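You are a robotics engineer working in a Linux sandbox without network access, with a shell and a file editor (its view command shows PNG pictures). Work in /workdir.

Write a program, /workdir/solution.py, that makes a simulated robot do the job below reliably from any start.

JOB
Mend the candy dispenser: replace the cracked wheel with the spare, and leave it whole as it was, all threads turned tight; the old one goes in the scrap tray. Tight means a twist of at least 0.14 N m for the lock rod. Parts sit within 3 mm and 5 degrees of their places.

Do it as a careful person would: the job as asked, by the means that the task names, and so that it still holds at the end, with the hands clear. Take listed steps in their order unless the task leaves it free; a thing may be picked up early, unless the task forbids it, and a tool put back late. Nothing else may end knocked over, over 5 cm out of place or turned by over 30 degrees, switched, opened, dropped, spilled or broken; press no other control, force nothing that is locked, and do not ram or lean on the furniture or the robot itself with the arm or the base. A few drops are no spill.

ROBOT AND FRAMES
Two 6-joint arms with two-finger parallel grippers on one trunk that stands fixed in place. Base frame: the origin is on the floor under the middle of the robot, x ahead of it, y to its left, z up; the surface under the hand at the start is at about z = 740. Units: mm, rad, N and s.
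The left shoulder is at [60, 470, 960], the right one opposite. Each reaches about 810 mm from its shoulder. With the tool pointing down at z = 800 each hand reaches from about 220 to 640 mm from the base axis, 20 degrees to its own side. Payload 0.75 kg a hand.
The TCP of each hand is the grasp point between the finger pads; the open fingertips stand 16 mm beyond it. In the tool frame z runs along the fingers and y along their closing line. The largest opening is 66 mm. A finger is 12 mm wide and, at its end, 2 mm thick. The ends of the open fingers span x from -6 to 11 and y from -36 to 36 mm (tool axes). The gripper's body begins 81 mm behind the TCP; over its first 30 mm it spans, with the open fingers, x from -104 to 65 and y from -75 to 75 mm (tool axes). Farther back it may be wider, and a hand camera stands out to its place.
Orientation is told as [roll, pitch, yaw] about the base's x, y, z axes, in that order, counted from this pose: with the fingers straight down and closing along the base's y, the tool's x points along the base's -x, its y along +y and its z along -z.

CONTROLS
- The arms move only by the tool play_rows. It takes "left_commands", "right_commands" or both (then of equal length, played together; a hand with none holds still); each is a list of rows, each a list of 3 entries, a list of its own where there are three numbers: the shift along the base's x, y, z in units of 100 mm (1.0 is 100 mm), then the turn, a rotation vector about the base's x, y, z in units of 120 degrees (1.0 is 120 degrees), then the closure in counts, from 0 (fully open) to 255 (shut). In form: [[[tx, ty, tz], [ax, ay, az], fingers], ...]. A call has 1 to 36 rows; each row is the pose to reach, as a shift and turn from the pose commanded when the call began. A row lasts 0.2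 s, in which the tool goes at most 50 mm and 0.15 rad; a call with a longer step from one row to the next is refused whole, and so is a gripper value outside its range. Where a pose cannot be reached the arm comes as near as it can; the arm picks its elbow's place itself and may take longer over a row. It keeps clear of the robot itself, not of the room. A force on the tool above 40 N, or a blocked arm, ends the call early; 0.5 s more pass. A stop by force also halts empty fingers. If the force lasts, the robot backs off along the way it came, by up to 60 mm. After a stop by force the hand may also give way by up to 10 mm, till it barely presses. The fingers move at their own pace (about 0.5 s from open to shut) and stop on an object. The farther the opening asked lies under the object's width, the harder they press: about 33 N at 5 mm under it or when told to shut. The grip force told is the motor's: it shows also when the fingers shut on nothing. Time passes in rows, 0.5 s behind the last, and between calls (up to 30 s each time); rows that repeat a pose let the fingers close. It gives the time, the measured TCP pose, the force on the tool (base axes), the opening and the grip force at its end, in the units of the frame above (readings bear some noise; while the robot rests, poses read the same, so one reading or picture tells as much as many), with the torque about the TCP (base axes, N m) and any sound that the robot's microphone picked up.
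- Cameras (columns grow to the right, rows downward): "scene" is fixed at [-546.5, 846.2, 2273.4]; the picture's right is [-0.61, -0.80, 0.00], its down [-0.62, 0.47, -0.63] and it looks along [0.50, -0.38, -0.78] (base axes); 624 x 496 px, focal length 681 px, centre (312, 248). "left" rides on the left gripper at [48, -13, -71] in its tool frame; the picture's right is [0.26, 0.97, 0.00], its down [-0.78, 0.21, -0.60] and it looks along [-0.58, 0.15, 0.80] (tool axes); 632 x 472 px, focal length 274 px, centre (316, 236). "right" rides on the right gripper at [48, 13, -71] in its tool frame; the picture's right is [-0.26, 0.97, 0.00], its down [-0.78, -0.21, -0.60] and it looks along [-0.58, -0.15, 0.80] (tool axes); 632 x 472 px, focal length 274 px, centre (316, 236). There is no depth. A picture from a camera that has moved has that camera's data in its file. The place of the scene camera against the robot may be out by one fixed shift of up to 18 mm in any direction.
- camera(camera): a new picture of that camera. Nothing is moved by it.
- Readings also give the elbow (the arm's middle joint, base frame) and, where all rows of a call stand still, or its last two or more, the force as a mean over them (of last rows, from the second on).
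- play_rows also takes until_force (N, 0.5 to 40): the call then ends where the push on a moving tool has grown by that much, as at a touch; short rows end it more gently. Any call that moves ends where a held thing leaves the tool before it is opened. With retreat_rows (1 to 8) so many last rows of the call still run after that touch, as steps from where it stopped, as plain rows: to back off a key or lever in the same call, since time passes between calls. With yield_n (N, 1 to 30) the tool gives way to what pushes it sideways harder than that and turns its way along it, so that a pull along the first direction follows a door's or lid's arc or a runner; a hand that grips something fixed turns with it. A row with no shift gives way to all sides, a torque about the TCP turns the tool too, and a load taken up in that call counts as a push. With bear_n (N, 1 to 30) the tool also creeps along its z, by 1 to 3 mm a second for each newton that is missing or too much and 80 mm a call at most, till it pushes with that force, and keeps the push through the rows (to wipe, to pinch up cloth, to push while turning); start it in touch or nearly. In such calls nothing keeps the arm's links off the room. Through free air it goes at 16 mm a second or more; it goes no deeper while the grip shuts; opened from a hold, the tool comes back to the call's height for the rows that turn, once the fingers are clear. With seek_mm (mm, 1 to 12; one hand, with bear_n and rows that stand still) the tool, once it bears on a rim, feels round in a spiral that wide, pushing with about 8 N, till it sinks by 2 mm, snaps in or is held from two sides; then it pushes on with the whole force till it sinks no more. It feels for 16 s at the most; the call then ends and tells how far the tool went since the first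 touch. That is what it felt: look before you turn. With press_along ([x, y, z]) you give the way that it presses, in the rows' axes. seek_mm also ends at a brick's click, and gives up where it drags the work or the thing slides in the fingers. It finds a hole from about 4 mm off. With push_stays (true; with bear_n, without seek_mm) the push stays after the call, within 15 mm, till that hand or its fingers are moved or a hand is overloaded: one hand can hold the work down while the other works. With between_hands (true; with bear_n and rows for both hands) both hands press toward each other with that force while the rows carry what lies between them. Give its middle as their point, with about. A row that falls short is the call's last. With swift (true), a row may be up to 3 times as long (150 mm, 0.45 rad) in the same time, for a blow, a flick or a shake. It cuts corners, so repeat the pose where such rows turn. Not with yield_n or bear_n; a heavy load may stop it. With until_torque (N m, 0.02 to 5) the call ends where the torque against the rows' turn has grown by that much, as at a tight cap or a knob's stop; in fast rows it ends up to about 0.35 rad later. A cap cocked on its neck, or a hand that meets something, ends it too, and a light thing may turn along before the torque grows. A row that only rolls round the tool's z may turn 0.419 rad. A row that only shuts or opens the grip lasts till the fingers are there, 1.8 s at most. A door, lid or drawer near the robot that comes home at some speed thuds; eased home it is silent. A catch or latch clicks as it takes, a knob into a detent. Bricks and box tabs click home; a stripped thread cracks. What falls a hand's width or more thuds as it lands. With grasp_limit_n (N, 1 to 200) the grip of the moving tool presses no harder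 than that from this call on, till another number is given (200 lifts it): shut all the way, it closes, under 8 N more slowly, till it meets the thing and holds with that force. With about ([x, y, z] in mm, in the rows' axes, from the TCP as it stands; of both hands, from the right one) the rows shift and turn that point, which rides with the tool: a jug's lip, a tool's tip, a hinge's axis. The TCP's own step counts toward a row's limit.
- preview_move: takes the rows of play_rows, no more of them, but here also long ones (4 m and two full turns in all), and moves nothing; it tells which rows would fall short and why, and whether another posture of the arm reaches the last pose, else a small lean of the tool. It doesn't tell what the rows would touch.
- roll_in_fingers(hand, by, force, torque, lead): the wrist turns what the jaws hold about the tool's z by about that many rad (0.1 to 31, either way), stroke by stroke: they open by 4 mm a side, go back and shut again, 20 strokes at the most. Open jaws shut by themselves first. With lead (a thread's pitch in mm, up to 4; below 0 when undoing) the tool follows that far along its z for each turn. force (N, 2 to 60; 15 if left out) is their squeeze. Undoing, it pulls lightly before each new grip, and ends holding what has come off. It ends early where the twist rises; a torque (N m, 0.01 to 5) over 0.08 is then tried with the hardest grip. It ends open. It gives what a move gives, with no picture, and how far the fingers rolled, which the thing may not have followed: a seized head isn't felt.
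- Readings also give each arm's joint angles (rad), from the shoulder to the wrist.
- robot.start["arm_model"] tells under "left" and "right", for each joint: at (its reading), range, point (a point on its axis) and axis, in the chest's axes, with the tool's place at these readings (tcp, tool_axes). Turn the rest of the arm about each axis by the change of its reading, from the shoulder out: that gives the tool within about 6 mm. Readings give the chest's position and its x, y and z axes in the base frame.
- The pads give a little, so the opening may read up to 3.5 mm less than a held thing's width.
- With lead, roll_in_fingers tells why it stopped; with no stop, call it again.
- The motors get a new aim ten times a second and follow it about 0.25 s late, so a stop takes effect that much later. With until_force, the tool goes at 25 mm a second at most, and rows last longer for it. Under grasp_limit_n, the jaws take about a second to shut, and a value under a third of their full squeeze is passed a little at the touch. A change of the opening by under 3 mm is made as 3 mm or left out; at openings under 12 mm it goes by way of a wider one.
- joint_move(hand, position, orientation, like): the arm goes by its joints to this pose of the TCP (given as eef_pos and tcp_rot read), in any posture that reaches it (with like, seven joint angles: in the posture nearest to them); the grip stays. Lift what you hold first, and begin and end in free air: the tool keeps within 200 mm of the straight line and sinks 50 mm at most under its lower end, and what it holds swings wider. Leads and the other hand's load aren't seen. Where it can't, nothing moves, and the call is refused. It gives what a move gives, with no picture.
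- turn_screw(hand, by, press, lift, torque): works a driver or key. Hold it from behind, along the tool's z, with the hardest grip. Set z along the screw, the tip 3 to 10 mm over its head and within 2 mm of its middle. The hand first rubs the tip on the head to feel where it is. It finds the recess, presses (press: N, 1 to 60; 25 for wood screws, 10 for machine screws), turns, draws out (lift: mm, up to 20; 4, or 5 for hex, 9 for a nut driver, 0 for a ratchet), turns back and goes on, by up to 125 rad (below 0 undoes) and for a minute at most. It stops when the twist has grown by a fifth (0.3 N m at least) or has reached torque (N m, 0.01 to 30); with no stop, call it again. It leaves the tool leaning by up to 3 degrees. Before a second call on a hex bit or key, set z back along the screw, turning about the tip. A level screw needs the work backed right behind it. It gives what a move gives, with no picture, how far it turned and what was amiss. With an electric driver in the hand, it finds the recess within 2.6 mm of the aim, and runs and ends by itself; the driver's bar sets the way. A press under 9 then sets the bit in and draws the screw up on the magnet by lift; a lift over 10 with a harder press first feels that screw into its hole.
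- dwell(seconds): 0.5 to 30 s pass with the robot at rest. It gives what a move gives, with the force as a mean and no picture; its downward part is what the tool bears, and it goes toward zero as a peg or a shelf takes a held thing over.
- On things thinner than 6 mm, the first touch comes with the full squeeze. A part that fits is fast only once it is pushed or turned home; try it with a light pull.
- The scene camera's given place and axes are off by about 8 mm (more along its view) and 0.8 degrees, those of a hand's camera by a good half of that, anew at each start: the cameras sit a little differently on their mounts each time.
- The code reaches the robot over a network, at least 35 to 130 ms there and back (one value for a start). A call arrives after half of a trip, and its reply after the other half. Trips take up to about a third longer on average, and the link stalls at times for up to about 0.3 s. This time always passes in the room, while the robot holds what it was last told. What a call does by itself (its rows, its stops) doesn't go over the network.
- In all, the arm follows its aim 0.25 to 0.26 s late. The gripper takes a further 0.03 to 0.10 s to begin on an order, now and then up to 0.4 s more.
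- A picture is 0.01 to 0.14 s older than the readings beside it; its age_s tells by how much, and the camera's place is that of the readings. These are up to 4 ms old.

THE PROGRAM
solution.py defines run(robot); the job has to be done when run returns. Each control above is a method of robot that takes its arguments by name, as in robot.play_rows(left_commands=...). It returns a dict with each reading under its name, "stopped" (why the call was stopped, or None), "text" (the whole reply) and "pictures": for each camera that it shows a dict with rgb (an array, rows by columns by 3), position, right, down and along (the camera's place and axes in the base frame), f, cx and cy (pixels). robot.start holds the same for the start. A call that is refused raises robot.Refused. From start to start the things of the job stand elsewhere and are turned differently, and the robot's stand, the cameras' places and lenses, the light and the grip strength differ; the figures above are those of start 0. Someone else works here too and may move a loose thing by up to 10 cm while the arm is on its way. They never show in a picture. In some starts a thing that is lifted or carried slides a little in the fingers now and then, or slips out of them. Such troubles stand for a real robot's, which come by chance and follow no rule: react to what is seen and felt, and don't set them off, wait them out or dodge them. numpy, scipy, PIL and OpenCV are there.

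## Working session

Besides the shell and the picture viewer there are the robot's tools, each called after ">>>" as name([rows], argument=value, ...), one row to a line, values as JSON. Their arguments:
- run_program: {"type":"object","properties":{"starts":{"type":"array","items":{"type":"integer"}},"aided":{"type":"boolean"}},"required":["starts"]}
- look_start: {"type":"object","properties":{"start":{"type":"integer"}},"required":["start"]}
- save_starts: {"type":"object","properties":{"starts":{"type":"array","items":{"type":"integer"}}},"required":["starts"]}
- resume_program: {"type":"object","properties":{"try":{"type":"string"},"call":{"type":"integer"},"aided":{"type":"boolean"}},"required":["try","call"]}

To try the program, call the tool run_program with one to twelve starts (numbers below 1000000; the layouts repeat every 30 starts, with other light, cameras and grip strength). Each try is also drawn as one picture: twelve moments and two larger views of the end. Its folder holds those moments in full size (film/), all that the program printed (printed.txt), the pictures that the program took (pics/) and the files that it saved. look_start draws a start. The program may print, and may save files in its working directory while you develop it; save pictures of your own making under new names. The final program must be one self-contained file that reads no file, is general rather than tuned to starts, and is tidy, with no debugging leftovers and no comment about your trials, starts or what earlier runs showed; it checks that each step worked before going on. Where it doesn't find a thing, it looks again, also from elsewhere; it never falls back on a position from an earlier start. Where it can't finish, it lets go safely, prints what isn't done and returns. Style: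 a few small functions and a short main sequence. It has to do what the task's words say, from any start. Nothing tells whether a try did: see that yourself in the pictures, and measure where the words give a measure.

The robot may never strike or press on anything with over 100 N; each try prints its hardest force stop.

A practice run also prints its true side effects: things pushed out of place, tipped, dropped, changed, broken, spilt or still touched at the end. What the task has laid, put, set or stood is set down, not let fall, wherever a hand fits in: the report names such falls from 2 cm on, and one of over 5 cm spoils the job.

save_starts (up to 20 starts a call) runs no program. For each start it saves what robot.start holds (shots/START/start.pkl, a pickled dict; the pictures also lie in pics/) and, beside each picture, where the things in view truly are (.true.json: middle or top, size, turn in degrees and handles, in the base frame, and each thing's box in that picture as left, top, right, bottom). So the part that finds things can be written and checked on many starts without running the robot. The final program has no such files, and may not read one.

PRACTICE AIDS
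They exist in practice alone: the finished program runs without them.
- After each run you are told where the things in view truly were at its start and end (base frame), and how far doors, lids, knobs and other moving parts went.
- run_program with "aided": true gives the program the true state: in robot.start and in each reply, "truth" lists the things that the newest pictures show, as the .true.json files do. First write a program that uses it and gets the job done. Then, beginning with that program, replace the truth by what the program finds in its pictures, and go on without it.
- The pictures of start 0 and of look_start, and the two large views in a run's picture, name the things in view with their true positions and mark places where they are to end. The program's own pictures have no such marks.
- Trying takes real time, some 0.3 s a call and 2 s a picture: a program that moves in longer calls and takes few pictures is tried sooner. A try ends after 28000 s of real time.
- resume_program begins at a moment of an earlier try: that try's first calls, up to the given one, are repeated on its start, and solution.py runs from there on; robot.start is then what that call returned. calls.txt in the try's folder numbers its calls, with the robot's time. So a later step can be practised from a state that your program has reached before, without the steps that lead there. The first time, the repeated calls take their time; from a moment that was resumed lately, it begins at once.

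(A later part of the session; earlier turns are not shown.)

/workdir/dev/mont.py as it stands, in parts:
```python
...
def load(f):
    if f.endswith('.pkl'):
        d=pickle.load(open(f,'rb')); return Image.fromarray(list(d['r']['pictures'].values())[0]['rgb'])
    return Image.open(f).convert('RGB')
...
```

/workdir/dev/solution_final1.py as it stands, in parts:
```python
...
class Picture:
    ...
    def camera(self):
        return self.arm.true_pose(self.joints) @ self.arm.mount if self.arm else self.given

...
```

>>> run_program(starts=[149,150,151,152,153,154,155,156,157,158,159,160])

```text
start 149: the program ran to its end; ended at 945 s after 491 calls; force stops 0; side effects: none; picture: runs/065_start149/film.png
truly, at the start (base frame, mm): candy dispenser base middle [327.0, 3.0, 802.0], turned -82.0 degrees; spare middle [339.0, -205.0, 751.0], turned -59.0 degrees; brush disc middle [337.0, 4.0, 843.0], turned -82.0 degrees; candy dispenser globe middle [337.0, 4.0, 876.0], turned -82.0 degrees; candy dispenser lid middle [337.0, 4.0, 926.0], turned -82.0 degrees; lock rod middle [337.0, 4.0, 908.0], turned -82.0 degrees; cracked wheel middle [337.0, 4.0, 821.0], turned -82.0 degrees; scrap tray top [525.0, -209.0, 744.0], turned -56.0 degrees; leaflet middle [603.0, 190.0, 873.0], turned -102.0 degrees; scrap tray middle [525.0, -209.0, 753.0], turned -56.0 degrees
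truly, at the end (base frame, mm): candy dispenser base middle [327.0, 3.0, 802.0], turned -82.0 degrees; spare middle [337.0, 4.0, 821.0], turned 158.0 degrees; brush disc middle [338.0, 4.0, 843.0], turned -82.0 degrees; candy dispenser globe middle [339.0, 4.0, 876.0], turned -77.0 degrees; candy dispenser lid middle [338.0, 4.0, 926.0], turned -85.0 degrees; lock rod middle [337.0, 4.0, 908.0], turned -174.0 degrees; cracked wheel middle [525.0, -208.0, 755.0], turned 4.0 degrees; scrap tray top [525.0, -209.0, 744.0], turned -56.0 degrees

start 150: the program ran to its end; ended at 804 s after 443 calls; force stops 0; side effects: none; picture: runs/065_start150/film.png
truly, at the start (base frame, mm): candy dispenser base middle [297.0, 203.0, 802.0], turned -29.0 degrees; spare middle [267.0, -77.0, 751.0], turned 164.0 degrees; brush disc middle [302.0, 212.0, 843.0], turned -29.0 degrees; candy dispenser globe middle [302.0, 212.0, 876.0], turned -29.0 degrees; candy dispenser lid middle [302.0, 212.0, 926.0], turned -29.0 degrees; lock rod middle [302.0, 212.0, 908.0], turned -29.0 degrees; cracked wheel middle [302.0, 212.0, 821.0], turned -29.0 degrees; scrap tray top [462.0, -177.0, 744.0], turned -106.0 degrees; scrap tray middle [462.0, -177.0, 753.0], turned -106.0 degrees; leaflet middle [561.0, 453.0, 873.0], turned -74.0 degrees
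truly, at the end (base frame, mm): candy dispenser base middle [297.0, 203.0, 802.0], turned -29.0 degrees; spare middle [302.0, 212.0, 821.0], turned -148.0 degrees; brush disc middle [303.0, 212.0, 843.0], turned -29.0 degrees; candy dispenser globe middle [303.0, 211.0, 876.0], turned -33.0 degrees; candy dispenser lid middle [302.0, 212.0, 926.0], turned -25.0 degrees; lock rod middle [302.0, 212.0, 908.0], turned 76.0 degrees; cracked wheel middle [458.0, -170.0, 755.0], turned -32.0 degrees; scrap tray top [462.0, -177.0, 744.0], turned -106.0 degrees; leaflet middle [561.0, 453.0, 873.0], turned -74.0 degrees

start 151: the program ran to its end; ended at 820 s after 441 calls; force stops 0; side effects: none; picture: runs/065_start151/film.png
truly, at the start (base frame, mm): candy dispenser base middle [477.0, 149.0, 802.0], turned -81.0 degrees; spare middle [289.0, -22.0, 751.0], turned 43.0 degrees; brush disc middle [487.0, 150.0, 843.0], turned -81.0 degrees; candy dispenser globe middle [487.0, 150.0, 876.0], turned -81.0 degrees; candy dispenser lid middle [487.0, 150.0, 926.0], turned -81.0 degrees; lock rod middle [487.0, 150.0, 908.0], turned -81.0 degrees; cracked wheel middle [487.0, 150.0, 821.0], turned -81.0 degrees; scrap tray top [565.0, -246.0, 744.0], turned -99.0 degrees
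truly, at the end (base frame, mm): candy dispenser base middle [477.0, 148.0, 802.0], turned -81.0 degrees; brush disc middle [488.0, 150.0, 843.0], turned -80.0 degrees; candy dispenser globe middle [487.0, 149.0, 876.0], turned -78.0 degrees; candy dispenser lid middle [488.0, 150.0, 926.0], turned -82.0 degrees; lock rod middle [487.0, 150.0, 908.0], turned 20.0 degrees; cracked wheel middle [566.0, -256.0, 755.0], turned -158.0 degrees; scrap tray top [566.0, -246.0, 744.0], turned -99.0 degrees

start 152: the program ran to its end; ended at 943 s after 492 calls; force stops 0; side effects: none; picture: runs/065_start152/film.png
truly, at the start (base frame, mm): candy dispenser base middle [410.0, 57.0, 802.0], turned -113.0 degrees; spare middle [365.0, -156.0, 751.0], turned -28.0 degrees; brush disc middle [420.0, 53.0, 843.0], turned -113.0 degrees; candy dispenser globe middle [420.0, 53.0, 876.0], turned -113.0 degrees; candy dispenser lid middle [420.0, 53.0, 926.0], turned -113.0 degrees; lock rod middle [420.0, 53.0, 908.0], turned -113.0 degrees; cracked wheel middle [420.0, 53.0, 821.0], turned -113.0 degrees; scrap tray top [457.0, -329.0, 744.0], turned -125.0 degrees; scrap tray middle [457.0, -329.0, 753.0], turned -125.0 degrees; leaflet middle [684.0, 212.0, 873.0], turned -107.0 degrees
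truly, at the end (base frame, mm): candy dispenser base middle [411.0, 55.0, 802.0], turned -111.0 degrees; spare middle [420.0, 52.0, 821.0], turned 130.0 degrees; brush disc middle [421.0, 52.0, 843.0], turned -111.0 degrees; candy dispenser globe middle [422.0, 52.0, 876.0], turned -112.0 degrees; candy dispenser lid middle [421.0, 51.0, 926.0], turned -111.0 degrees; lock rod middle [421.0, 51.0, 908.0], turned -178.0 degrees; cracked wheel middle [461.0, -331.0, 755.0], turned 176.0 degrees; scrap tray top [457.0, -329.0, 744.0], turned -125.0 degrees; scrap tray middle [457.0, -329.0, 753.0], turned -125.0 degrees

start 153: the program ran to its end; ended at 793 s after 453 calls; force stops 0; side effects: none; picture: runs/065_start153/film.png
truly, at the start (base frame, mm): candy dispenser base middle [261.0, 113.0, 802.0], turned -143.0 degrees; spare middle [461.0, 97.0, 751.0], turned 143.0 degrees; brush disc middle [267.0, 105.0, 843.0], turned -143.0 degrees; candy dispenser globe middle [267.0, 105.0, 876.0], turned -143.0 degrees; candy dispenser lid middle [267.0, 105.0, 926.0], turned -143.0 degrees; lock rod middle [267.0, 105.0, 908.0], turned -143.0 degrees; cracked wheel middle [267.0, 105.0, 821.0], turned -143.0 degrees; scrap tray top [298.0, -206.0, 744.0], turned -79.0 degrees; scrap tray middle [298.0, -206.0, 753.0], turned -79.0 degrees
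truly, at the end (base frame, mm): candy dispenser base middle [261.0, 113.0, 802.0], turned -143.0 degrees; brush disc middle [268.0, 105.0, 843.0], turned -143.0 degrees; candy dispenser globe middle [267.0, 105.0, 876.0], turned -147.0 degrees; candy dispenser lid middle [267.0, 105.0, 926.0], turned -143.0 degrees; lock rod middle [267.0, 105.0, 908.0], turned -56.0 degrees; cracked wheel middle [299.0, -204.0, 755.0], turned 86.0 degrees; scrap tray top [298.0, -206.0, 744.0], turned -79.0 degrees; scrap tray middle [298.0, -206.0, 753.0], turned -79.0 degrees

start 154: the program ran to its end; ended at 714 s after 387 calls; force stops 0; side effects: none; picture: runs/065_start154/film.png
truly, at the start (base frame, mm): candy dispenser base middle [348.0, 181.0, 802.0], turned -70.0 degrees; spare middle [279.0, 16.0, 751.0], turned -80.0 degrees; brush disc middle [358.0, 185.0, 843.0], turned -70.0 degrees; candy dispenser globe middle [358.0, 185.0, 876.0], turned -70.0 degrees; candy dispenser lid middle [358.0, 185.0, 926.0], turned -70.0 degrees; lock rod middle [358.0, 185.0, 908.0], turned -70.0 degrees; cracked wheel middle [358.0, 185.0, 821.0], turned -70.0 degrees; scrap tray top [481.0, -207.0, 744.0], turned -64.0 degrees; scrap tray middle [481.0, -207.0, 753.0], turned -64.0 degrees
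truly, at the end (base frame, mm): candy dispenser base middle [348.0, 181.0, 802.0], turned -70.0 degrees; brush disc middle [358.0, 185.0, 843.0], turned -70.0 degrees; candy dispenser globe middle [358.0, 186.0, 876.0], turned -77.0 degrees; candy dispenser lid middle [358.0, 185.0, 926.0], turned -70.0 degrees; lock rod middle [358.0, 185.0, 908.0], turned 34.0 degrees; cracked wheel middle [481.0, -198.0, 755.0], turned -140.0 degrees; scrap tray top [481.0, -205.0, 744.0], turned -64.0 degrees

start 155: the program ran to its end; ended at 871 s after 453 calls; force stops 0; side effects: none; picture: runs/065_start155/film.png
truly, at the start (base frame, mm): candy dispenser base middle [459.0, 148.0, 802.0], turned -90.0 degrees; spare middle [437.0, -26.0, 751.0], turned -53.0 degrees; brush disc middle [470.0, 148.0, 843.0], turned -90.0 degrees; candy dispenser globe middle [470.0, 148.0, 876.0], turned -90.0 degrees; candy dispenser lid middle [470.0, 148.0, 926.0], turned -90.0 degrees; lock rod middle [470.0, 148.0, 908.0], turned -90.0 degrees; scrap tray top [531.0, -240.0, 744.0], turned -93.0 degrees; scrap tray middle [531.0, -240.0, 753.0], turned -93.0 degrees
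truly, at the end (base frame, mm): candy dispenser base middle [459.0, 148.0, 802.0], turned -90.0 degrees; brush disc middle [470.0, 148.0, 843.0], turned -91.0 degrees; candy dispenser globe middle [471.0, 148.0, 876.0], turned -93.0 degrees; candy dispenser lid middle [470.0, 148.0, 926.0], turned -90.0 degrees; lock rod middle [470.0, 148.0, 908.0], turned -1.0 degrees; cracked wheel middle [535.0, -238.0, 755.0], turned 179.0 degrees; scrap tray top [531.0, -240.0, 744.0], turned -93.0 degrees

start 156: the program ran to its end; ended at 823 s after 439 calls; force stops 0; side effects: none; picture: runs/065_start156/film.png
truly, at the start (base frame, mm): candy dispenser base middle [392.0, 219.0, 802.0], turned -41.0 degrees; spare middle [345.0, -25.0, 751.0], turned -52.0 degrees; brush disc middle [399.0, 227.0, 843.0], turned -41.0 degrees; candy dispenser globe middle [399.0, 227.0, 876.0], turned -41.0 degrees; candy dispenser lid middle [399.0, 227.0, 926.0], turned -41.0 degrees; lock rod middle [399.0, 227.0, 908.0], turned -41.0 degrees; cracked wheel middle [399.0, 227.0, 821.0], turned -41.0 degrees; scrap tray top [581.0, -250.0, 744.0], turned -95.0 degrees
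truly, at the end (base frame, mm): candy dispenser base middle [392.0, 219.0, 802.0], turned -41.0 degrees; brush disc middle [399.0, 227.0, 843.0], turned -41.0 degrees; candy dispenser globe middle [400.0, 227.0, 876.0], turned -35.0 degrees; candy dispenser lid middle [399.0, 227.0, 926.0], turned -40.0 degrees; lock rod middle [398.0, 227.0, 908.0], turned 64.0 degrees; cracked wheel middle [583.0, -250.0, 755.0], turned -36.0 degrees; scrap tray top [581.0, -250.0, 744.0], turned -95.0 degrees

start 157: the program ran to its end; ended at 879 s after 468 calls; force stops 0; side effects: none; picture: runs/065_start157/film.png
truly, at the start (base frame, mm): candy dispenser base middle [395.0, 148.0, 802.0], turned -152.0 degrees; spare middle [419.0, -62.0, 751.0], turned 155.0 degrees; brush disc middle [400.0, 139.0, 843.0], turned -152.0 degrees; candy dispenser globe middle [400.0, 139.0, 876.0], turned -152.0 degrees; candy dispenser lid middle [400.0, 139.0, 926.0], turned -152.0 degrees; lock rod middle [400.0, 139.0, 908.0], turned -152.0 degrees; cracked wheel middle [400.0, 139.0, 821.0], turned -152.0 degrees; scrap tray top [377.0, -264.0, 744.0], turned -79.0 degrees; scrap tray middle [377.0, -264.0, 753.0], turned -79.0 degrees
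truly, at the end (base frame, mm): candy dispenser base middle [395.0, 148.0, 802.0], turned -153.0 degrees; brush disc middle [401.0, 139.0, 843.0], turned -153.0 degrees; candy dispenser globe middle [400.0, 139.0, 876.0], turned -147.0 degrees; candy dispenser lid middle [400.0, 139.0, 926.0], turned -153.0 degrees; lock rod middle [400.0, 139.0, 908.0], turned -65.0 degrees; cracked wheel middle [379.0, -263.0, 755.0], turned -139.0 degrees; scrap tray top [377.0, -264.0, 744.0], turned -79.0 degrees; scrap tray middle [377.0, -264.0, 753.0], turned -79.0 degrees

start 158: the program ran to its end; ended at 847 s after 466 calls; force stops 0; side effects: none; picture: runs/065_start158/film.png
truly, at the start (base frame, mm): candy dispenser base middle [435.0, 114.0, 802.0], turned -40.0 degrees; spare middle [264.0, -8.0, 751.0], turned 9.0 degrees; brush disc middle [442.0, 122.0, 843.0], turned -40.0 degrees; candy dispenser globe middle [442.0, 122.0, 876.0], turned -40.0 degrees; candy dispenser lid middle [442.0, 122.0, 926.0], turned -40.0 degrees; lock rod middle [442.0, 122.0, 908.0], turned -40.0 degrees; cracked wheel middle [442.0, 122.0, 821.0], turned -40.0 degrees; scrap tray top [475.0, -148.0, 744.0], turned -109.0 degrees; scrap tray middle [475.0, -148.0, 753.0], turned -109.0 degrees
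truly, at the end (base frame, mm): candy dispenser base middle [435.0, 114.0, 802.0], turned -40.0 degrees; brush disc middle [442.0, 123.0, 843.0], turned -40.0 degrees; candy dispenser globe middle [442.0, 122.0, 876.0], turned -35.0 degrees; candy dispenser lid middle [442.0, 121.0, 926.0], turned -40.0 degrees; lock rod middle [442.0, 122.0, 908.0], turned 139.0 degrees; cracked wheel middle [476.0, -148.0, 755.0], turned -125.0 degrees; scrap tray top [475.0, -148.0, 744.0], turned -109.0 degrees

start 159: the program ran to its end; ended at 1071 s after 525 calls; force stops 0; side effects: none; picture: runs/065_start159/film.png
truly, at the start (base frame, mm): candy dispenser base middle [426.0, 134.0, 802.0], turned -122.0 degrees; spare middle [453.0, -98.0, 751.0], turned -68.0 degrees; brush disc middle [435.0, 128.0, 843.0], turned -122.0 degrees; candy dispenser globe middle [435.0, 128.0, 876.0], turned -122.0 degrees; candy dispenser lid middle [435.0, 128.0, 926.0], turned -122.0 degrees; lock rod middle [435.0, 128.0, 908.0], turned -122.0 degrees; scrap tray top [566.0, -248.0, 744.0], turned -96.0 degrees
truly, at the end (base frame, mm): candy dispenser base middle [426.0, 134.0, 802.0], turned -121.0 degrees; brush disc middle [435.0, 128.0, 843.0], turned -122.0 degrees; candy dispenser globe middle [435.0, 128.0, 876.0], turned -123.0 degrees; candy dispenser lid middle [435.0, 128.0, 926.0], turned -121.0 degrees; lock rod middle [435.0, 128.0, 908.0], turned -30.0 degrees; cracked wheel middle [569.0, -245.0, 755.0], turned -140.0 degrees; scrap tray top [566.0, -248.0, 744.0], turned -96.0 degrees

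start 160: the program ran to its end; ended at 813 s after 435 calls; force stops 0; side effects: none; picture: runs/065_start160/film.png
truly, at the start (base frame, mm): candy dispenser base middle [406.0, 192.0, 802.0], turned -86.0 degrees; spare middle [233.0, 76.0, 751.0], turned -37.0 degrees; brush disc middle [416.0, 193.0, 843.0], turned -86.0 degrees; candy dispenser globe middle [416.0, 193.0, 876.0], turned -86.0 degrees; candy dispenser lid middle [416.0, 193.0, 926.0], turned -86.0 degrees; lock rod middle [416.0, 193.0, 908.0], turned -86.0 degrees; scrap tray top [306.0, -210.0, 744.0], turned -91.0 degrees; scrap tray middle [306.0, -210.0, 753.0], turned -91.0 degrees; leaflet middle [645.0, 309.0, 873.0], turned -83.0 degrees
truly, at the end (base frame, mm): candy dispenser base middle [406.0, 192.0, 802.0], turned -85.0 degrees; brush disc middle [417.0, 193.0, 843.0], turned -85.0 degrees; candy dispenser globe middle [417.0, 191.0, 876.0], turned -81.0 degrees; candy dispenser lid middle [417.0, 192.0, 926.0], turned -86.0 degrees; lock rod middle [416.0, 193.0, 908.0], turned 1.0 degrees; cracked wheel middle [311.0, -213.0, 755.0], turned -92.0 degrees; scrap tray top [306.0, -210.0, 744.0], turned -91.0 degrees; scrap tray middle [306.0, -210.0, 753.0], turned -91.0 degrees
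```

```bash
cd /workdir; cat runs/065_*/printed.txt | wc -c; cmp solution.py dev/solution_final1.py; python3 dev/inside.py 065 >/dev/null; cat > dev/trace.py <<'E'
import sys,glob,json,numpy as np,os
for r in sorted(sum([glob.glob(f'/workdir/runs/{a}_*') for a in sys.argv[1:]],[])):
    calls=[l.split() for l in open(r+'/calls.txt')]
    t=np.array([float(c[1]) for c in calls]); d=np.diff(t,prepend=0)
    cams=[i for i,c in enumerate(calls) if c[3]=='camera']
    P=[(f,json.load(open(f[:-3]+'json'))) for f in sorted(glob.glob(r+'/pics/*.png')) if not os.path.basename(f).startswith('000')]
    last=np.array(P[-1][1]['position'])
    s=''
    for (f,j),i in list(zip(P,cams))[12:]:
        near=np.hypot(*(np.array(j['position'])-last)[:2])<110
        c='r' if 'right' in f else 'd' if near else 't'
        s+=(' ' if calls[i-1][3]=='joint_move' else '')+c
    i0,i1=cams[-3],cams[-2]
    runs=[];n=0
    for x in d[i0:i1]:
        if .85<x<1.25: n+=1
        elif n: runs.append(n); n=0
    print(r[-3:],len(cams),s,runs[-3:])
E
python3 dev/trace.py 061 062 065
```

```text
0
126 70 dd ddt ddt ddt ddtrrrrrrrr rr dttdddd ddttddd ddttdd ddtttdd ddddd dd [34, 22, 1]
127 69 dd ddt ddt ddt ddtrrrr rr drrrttdddd ddttddd ddttdd ddtttdd ddddd dd [30, 16, 1]
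128 66 dd ddt ddt ddt ddtrrrr rr dttdddd ddttddd ddttdd ddtttdd ddddd dd [30, 26, 1]
129 69 dd ddt ddt ddt ddtrrrr rr drrrttdddd ddttddd ddttdd ddtttdd ddddd dd [32, 31, 1]
130 66 dd ddt ddt ddt ddtrrrr rr dttdddd ddttddd ddttdd ddtttdd ddddd dd [34, 26, 1]
131 66 dd ddt ddt ddt ddtrrrr rr dttdddd ddttddd ddttdd ddtttdd ddddd dd [34, 25, 1]
132 66 dd ddt ddt ddt ddtrrrr rr dttdddd ddttddd ddttdd ddtttdd ddddd dd [32, 26, 1]
133 69 dd ddt ddt ddt ddtrrrr rr drrrttdddd ddttddd ddttdd ddtttdd ddddd dd [35, 27, 1]
134 86 dd ddt ddt ddt ddtrrrr rr dttdddd ddttddd ddttdd ddtttdddd ddddd dddd ddtdtttdd ddddd dd [31, 28, 1]
135 66 dd ddt ddt ddt ddtrrrr rr dttdddd ddttddd ddttdd ddtttdd ddddd dd [35, 22, 1]
136 66 dd ddt ddt ddt ddtrrrr rr dttdddd ddttddd ddttdd ddtttdd ddddd dd [30, 34, 1]
137 66 dd ddt ddt ddt ddtrrrr rr dttdddd ddttddd ddttdd ddtttdd ddddd dd [33, 26, 1]
101 66 dd ddt ddt ddt ddtrrrr rr dttdddd ddttddd ddttdd ddtttdd ddddd dd [35, 21, 2]
138 72 dd ddt ddt ddt ddtrrrrrrrr rr dttdddd ddttddd ddttdddd ddtttdd ddddd dd [31, 26, 1]
139 80 dd ddt ddt ddt ddtrrrr rr drrrttdddd ddddd ddttddd ddddd ddttdd ddtttddd ddddd dd [31, 28, 1]
140 79 dd ddt ddt ddt ddtrrrrr rr dttdddd ddttdddd ddttdd ddtttdd ddddddddtdd ddddd dd [33, 2]
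141 73 dd ddt ddt ddt ddtrrrrrrrr rr dttdddd ddtt dttddd ddttdd ddtttdd ddddd dd [30, 30, 1]
142 75 dd ddt ddt ddt ddtrrrrrrrr rr dtdttt ttdddd ddttddd ddttdd ddtttdd ddddd dd [32, 25, 1]
143 70 dd ddt ddt ddt ddtrrrr rr drrrtttdddd ddttddd ddttdd ddtttdd ddddd dd [33, 36, 1]
144 70 dd ddt ddt ddt ddtrrrr rr dttdddd ddttddd ddtt dtttdd ddtttdd ddddd dd [32, 29, 1]
145 70 dd ddt ddt ddt ddtrrrrrrrr rr dttdddd ddttddd ddttdd ddtttdd ddddd dd [33, 26, 1]
146 66 dd ddt ddt ddt ddtrrrr rr dttdddd ddttddd ddttdd ddtttdd ddddd dd [32, 15, 1]
147 69 dd ddt ddt ddt ddtrrrr rr drrrttdddd ddttddd ddttdd ddtttdd ddddd dd [31, 18, 2]
148 66 dd ddt ddt ddt ddtrrrr rr dttdddd ddttddd ddttdd ddtttdd ddddd dd [32, 25, 1]
149 69 dd ddt ddt ddt ddtrrrr rr drrrttdddd ddttddd ddttdd ddtttdd ddddd dd [31, 18, 1]
150 71 dd ddt ddt ddt ddtrrrr rr dttdddd ddddd ddttddd ddttdd ddtttdd ddddd dd [32, 26, 1]
151 66 dd ddt ddt ddt ddtrrrr rr dttdddd ddttddd ddttdd ddtttdd ddddd dd [34, 23, 2]
152 69 dd ddt ddt ddt ddtrrrr rr drrrttdddd ddttddd ddttdd ddtttdd ddddd dd [34, 14, 2]
153 66 dd ddt ddt ddt ddtrrrr rr dttdddd ddttddd ddttdd ddtttdd ddddd dd [32, 27, 1]
154 66 dd ddt ddt ddt ddtrrrr rr dttdddd ddttddd ddttdd ddtttdd ddddd dd [25, 1]
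155 69 dd ddt ddt ddt ddtrrrr rr drrrttdddd ddttddd ddttdd ddtttdd ddddd dd [35, 26, 2]
156 71 dd ddt ddt ddt ddtrrrr rr dttdddd ddttdtttddd ddttddd ddtttdd ddddd dd [34, 23, 1]
157 69 dd ddt ddt ddt ddtrrrr rr drrrttdddd ddttddd ddttdd ddtttdd ddddd dd [5, 27, 1]
158 66 dd ddt ddt ddt ddtrrrr rr dttdddd ddttddd ddttdd ddtttdd ddddd dd [31, 31, 1]
159 91 dd ddt dd dddrrrrrrtdtttttt tttt ddt ddtrrrr rr drrrttdddd ddttddddd ddttdd ddtttdd ddddd dd [31, 26, 1]
160 66 dd ddt ddt ddt ddtrrrr rr dttdddd ddttddd ddttdd ddtttdd ddddd dd [34, 27, 1]
```

View /workdir/m.png

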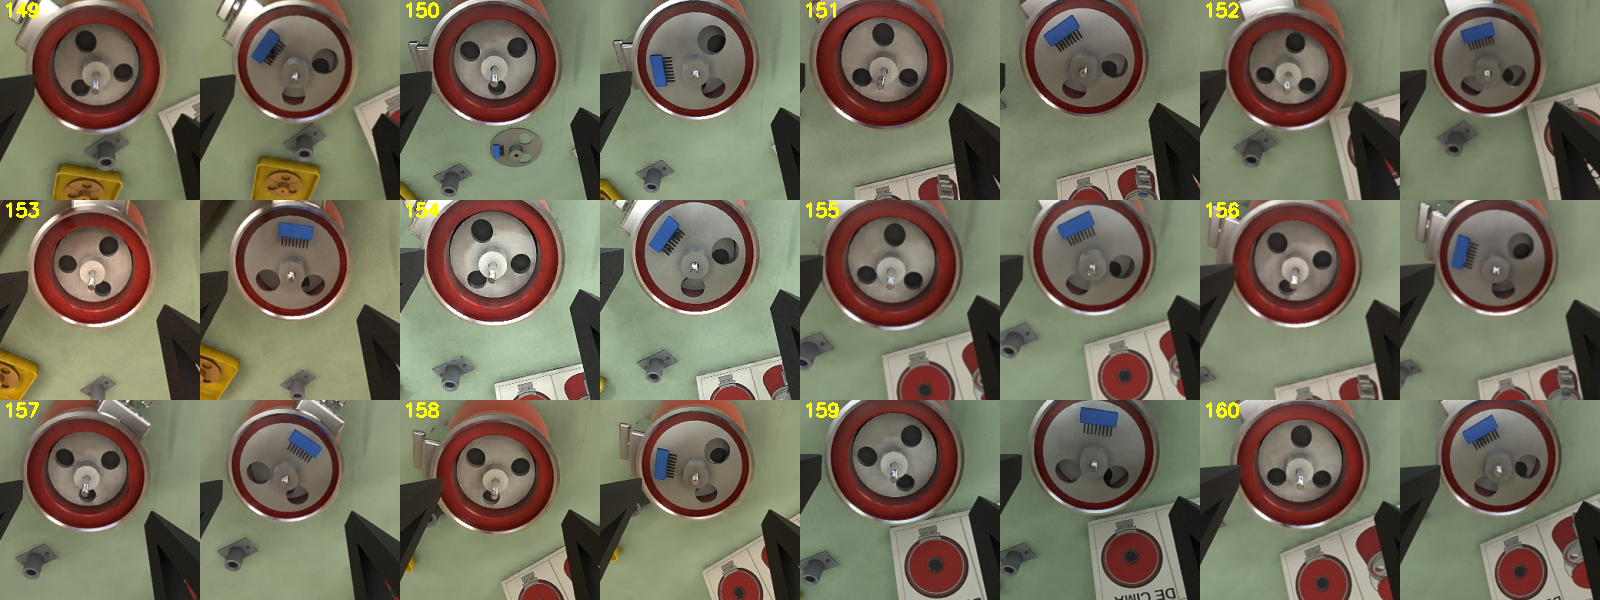

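```bash
cd /workdir && python3 - <<'E'
import glob,os,cv2,numpy as np,subprocess
tr={l[:3]:l.split(' ',2)[2].split('[')[0] for l in subprocess.check_output('python3 dev/trace.py 062 065',shell=True,text=True).splitlines()}
def P(n):
    r=glob.glob(f'runs/06[25]_start{n}')[0]
    return [f for f in sorted(glob.glob(r+'/pics/*.png')) if not os.path.basename(f).startswith('000')][12:]
def at(n,pat): return len(tr[n][:tr[n].index(pat)].replace(' ',''))
rows=[]
for n,pat,offs in [('141','ddtt dttddd',[2,3,4,5,6,7]),('142','dtdttt tt',[1,3,4,5,6,7]),('144','ddtt dtttdd',[2,3,5,6,7,8]),('156','ddttdtttddd',[2,3,5,6,7,8]),('159','dd dddrrr',[1,2,3,17,20,21])]:
    i=at(n,pat); ps=P(n); row=[]
    for o in offs:
        im=cv2.resize(cv2.imread(ps[i+o]),(280,210),interpolation=cv2.INTER_AREA); cv2.putText(im,n+' '+os.path.basename(ps[i+o])[:3],(3,16),0,.55,(0,255,255),2); row.append(im)
    rows.append(np.hstack(row))
cv2.imwrite('m.png',np.vstack(rows))
E
```

```text
(no output)
```

View /workdir/m.png

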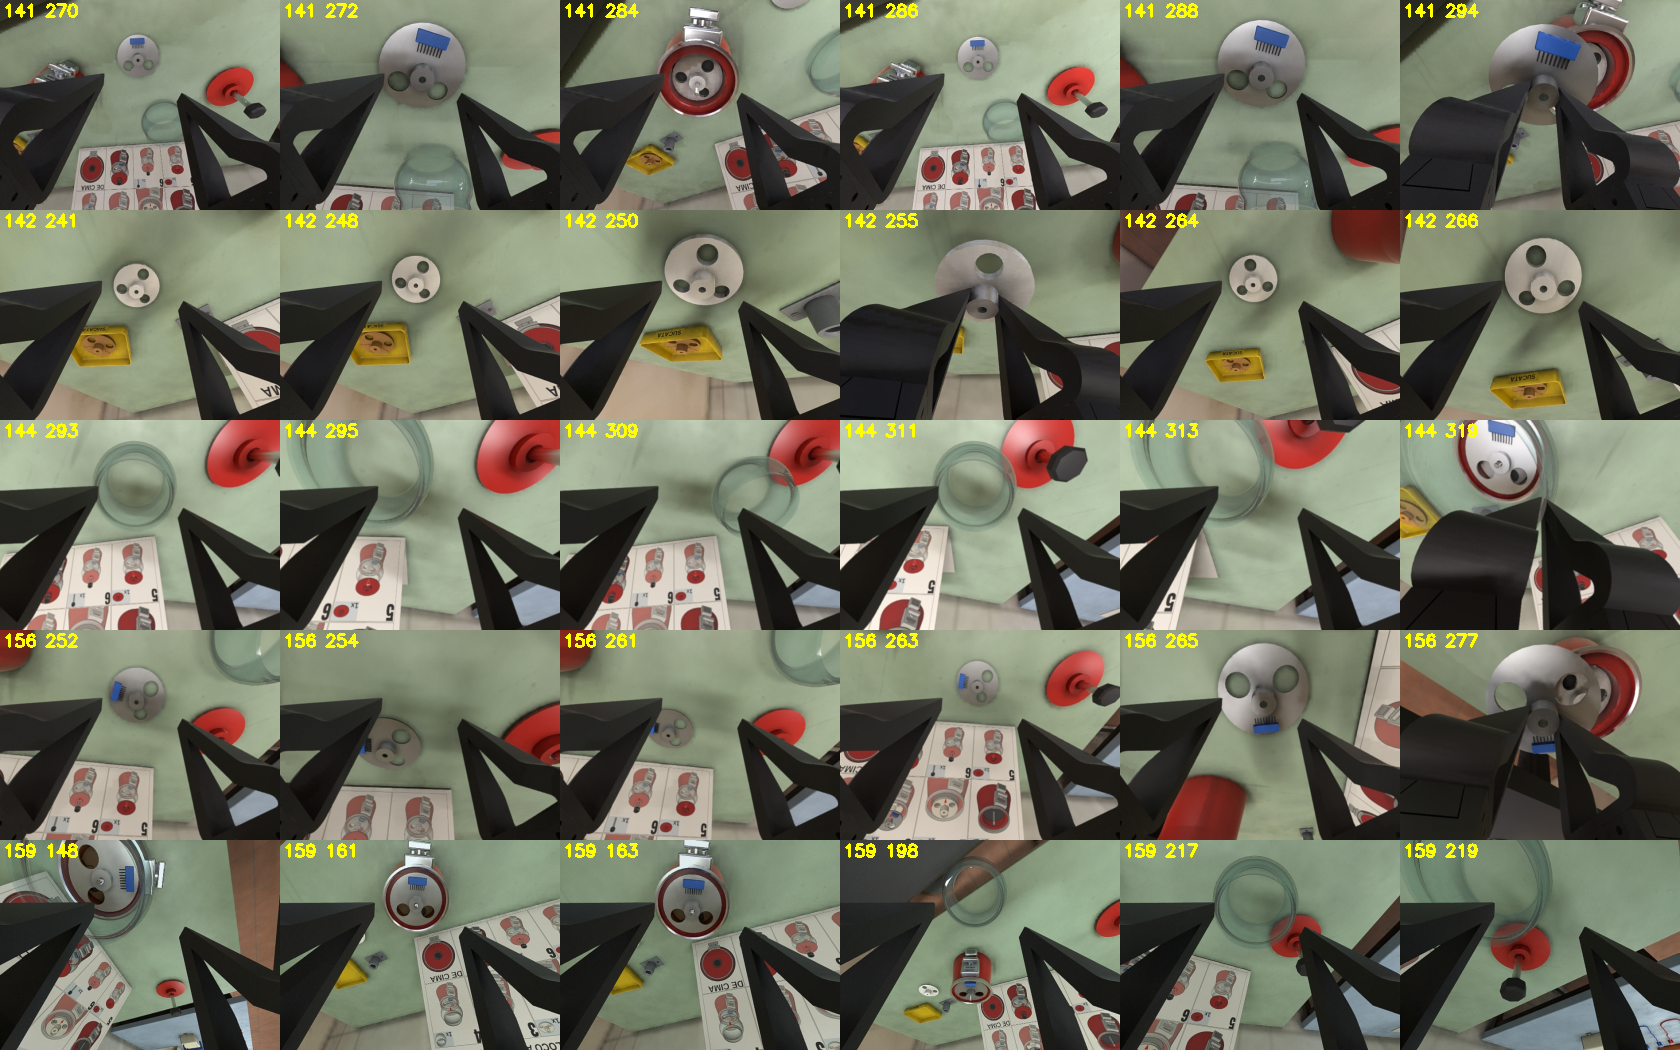

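```bash
cd /workdir && cat > solution.py <<'E'
def run(robot):
    rep = robot.camera(camera="scene")
    for t in rep.get("truth", []):
        if "centre" in t: print(t["name"], t["centre"], "yaw", t["yaw"], "tilt", t["tilt"])
E
tail -3 runs/065_start159/calls.txt
```

```text
523 1065.0 s play_rows
524 1065.1 s camera
525 1071.0 s play_rows
```

>>> resume_program(try="065_start159", call=525, aided=true)

```text
start 159: the program ran to its end; ended at 1071 s after 1 calls; force stops 0; side effects: none; picture: runs/066_start159/film.png
truly, at the start (base frame, mm): candy dispenser base middle [426.0, 134.0, 802.0], turned -122.0 degrees; spare middle [453.0, -98.0, 751.0], turned -68.0 degrees; brush disc middle [435.0, 128.0, 843.0], turned -122.0 degrees; candy dispenser globe middle [435.0, 128.0, 876.0], turned -122.0 degrees; candy dispenser lid middle [435.0, 128.0, 926.0], turned -122.0 degrees; lock rod middle [435.0, 128.0, 908.0], turned -122.0 degrees; scrap tray top [566.0, -248.0, 744.0], turned -96.0 degrees
truly, at the end (base frame, mm): candy dispenser base middle [426.0, 134.0, 802.0], turned -121.0 degrees; spare middle [435.0, 128.0, 821.0], turned -2.0 degrees; brush disc middle [435.0, 128.0, 843.0], turned -122.0 degrees; candy dispenser globe middle [435.0, 128.0, 876.0], turned -123.0 degrees; candy dispenser lid middle [435.0, 128.0, 926.0], turned -121.0 degrees; lock rod middle [435.0, 128.0, 908.0], turned -30.0 degrees; cracked wheel middle [569.0, -245.0, 755.0], turned -140.0 degrees; scrap tray top [566.0, -248.0, 744.0], turned -96.0 degrees
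candy dispenser base [426.0, 134.0, 802.0] yaw -121.0 tilt 0
spare [435.0, 128.0, 821.0] yaw -2.0 tilt 0
brush disc [435.0, 128.0, 843.0] yaw -122.0 tilt 0
candy dispenser globe [435.0, 128.0, 876.0] yaw -123.0 tilt 180
candy dispenser lid [435.0, 128.0, 926.0] yaw -121.0 tilt 0
lock rod [435.0, 128.0, 908.0] yaw -30.0 tilt 0
cracked wheel [569.0, -245.0, 755.0] yaw -140.0 tilt 0
```

```bash
cd /workdir && cp dev/solution_final1.py solution.py; cmp solution.py runs/065_start160/solution.py && wc -l solution.py
```

```text
1393 solution.py
```

```bash
cd /workdir && cmp solution.py runs/065_start160/solution.py && cmp solution.py runs/061_start126/solution.py && python3 -m py_compile solution.py && echo "identical to the tested file" && grep -n -i -E "open\(|pickle|truth|debug|imwrite|print\(" solution.py
```

```text
identical to the tested file
1391:            print(f"Stopped, as {trouble}. Not done:", ", ".join(name for name, *_ in steps[done:]))
```

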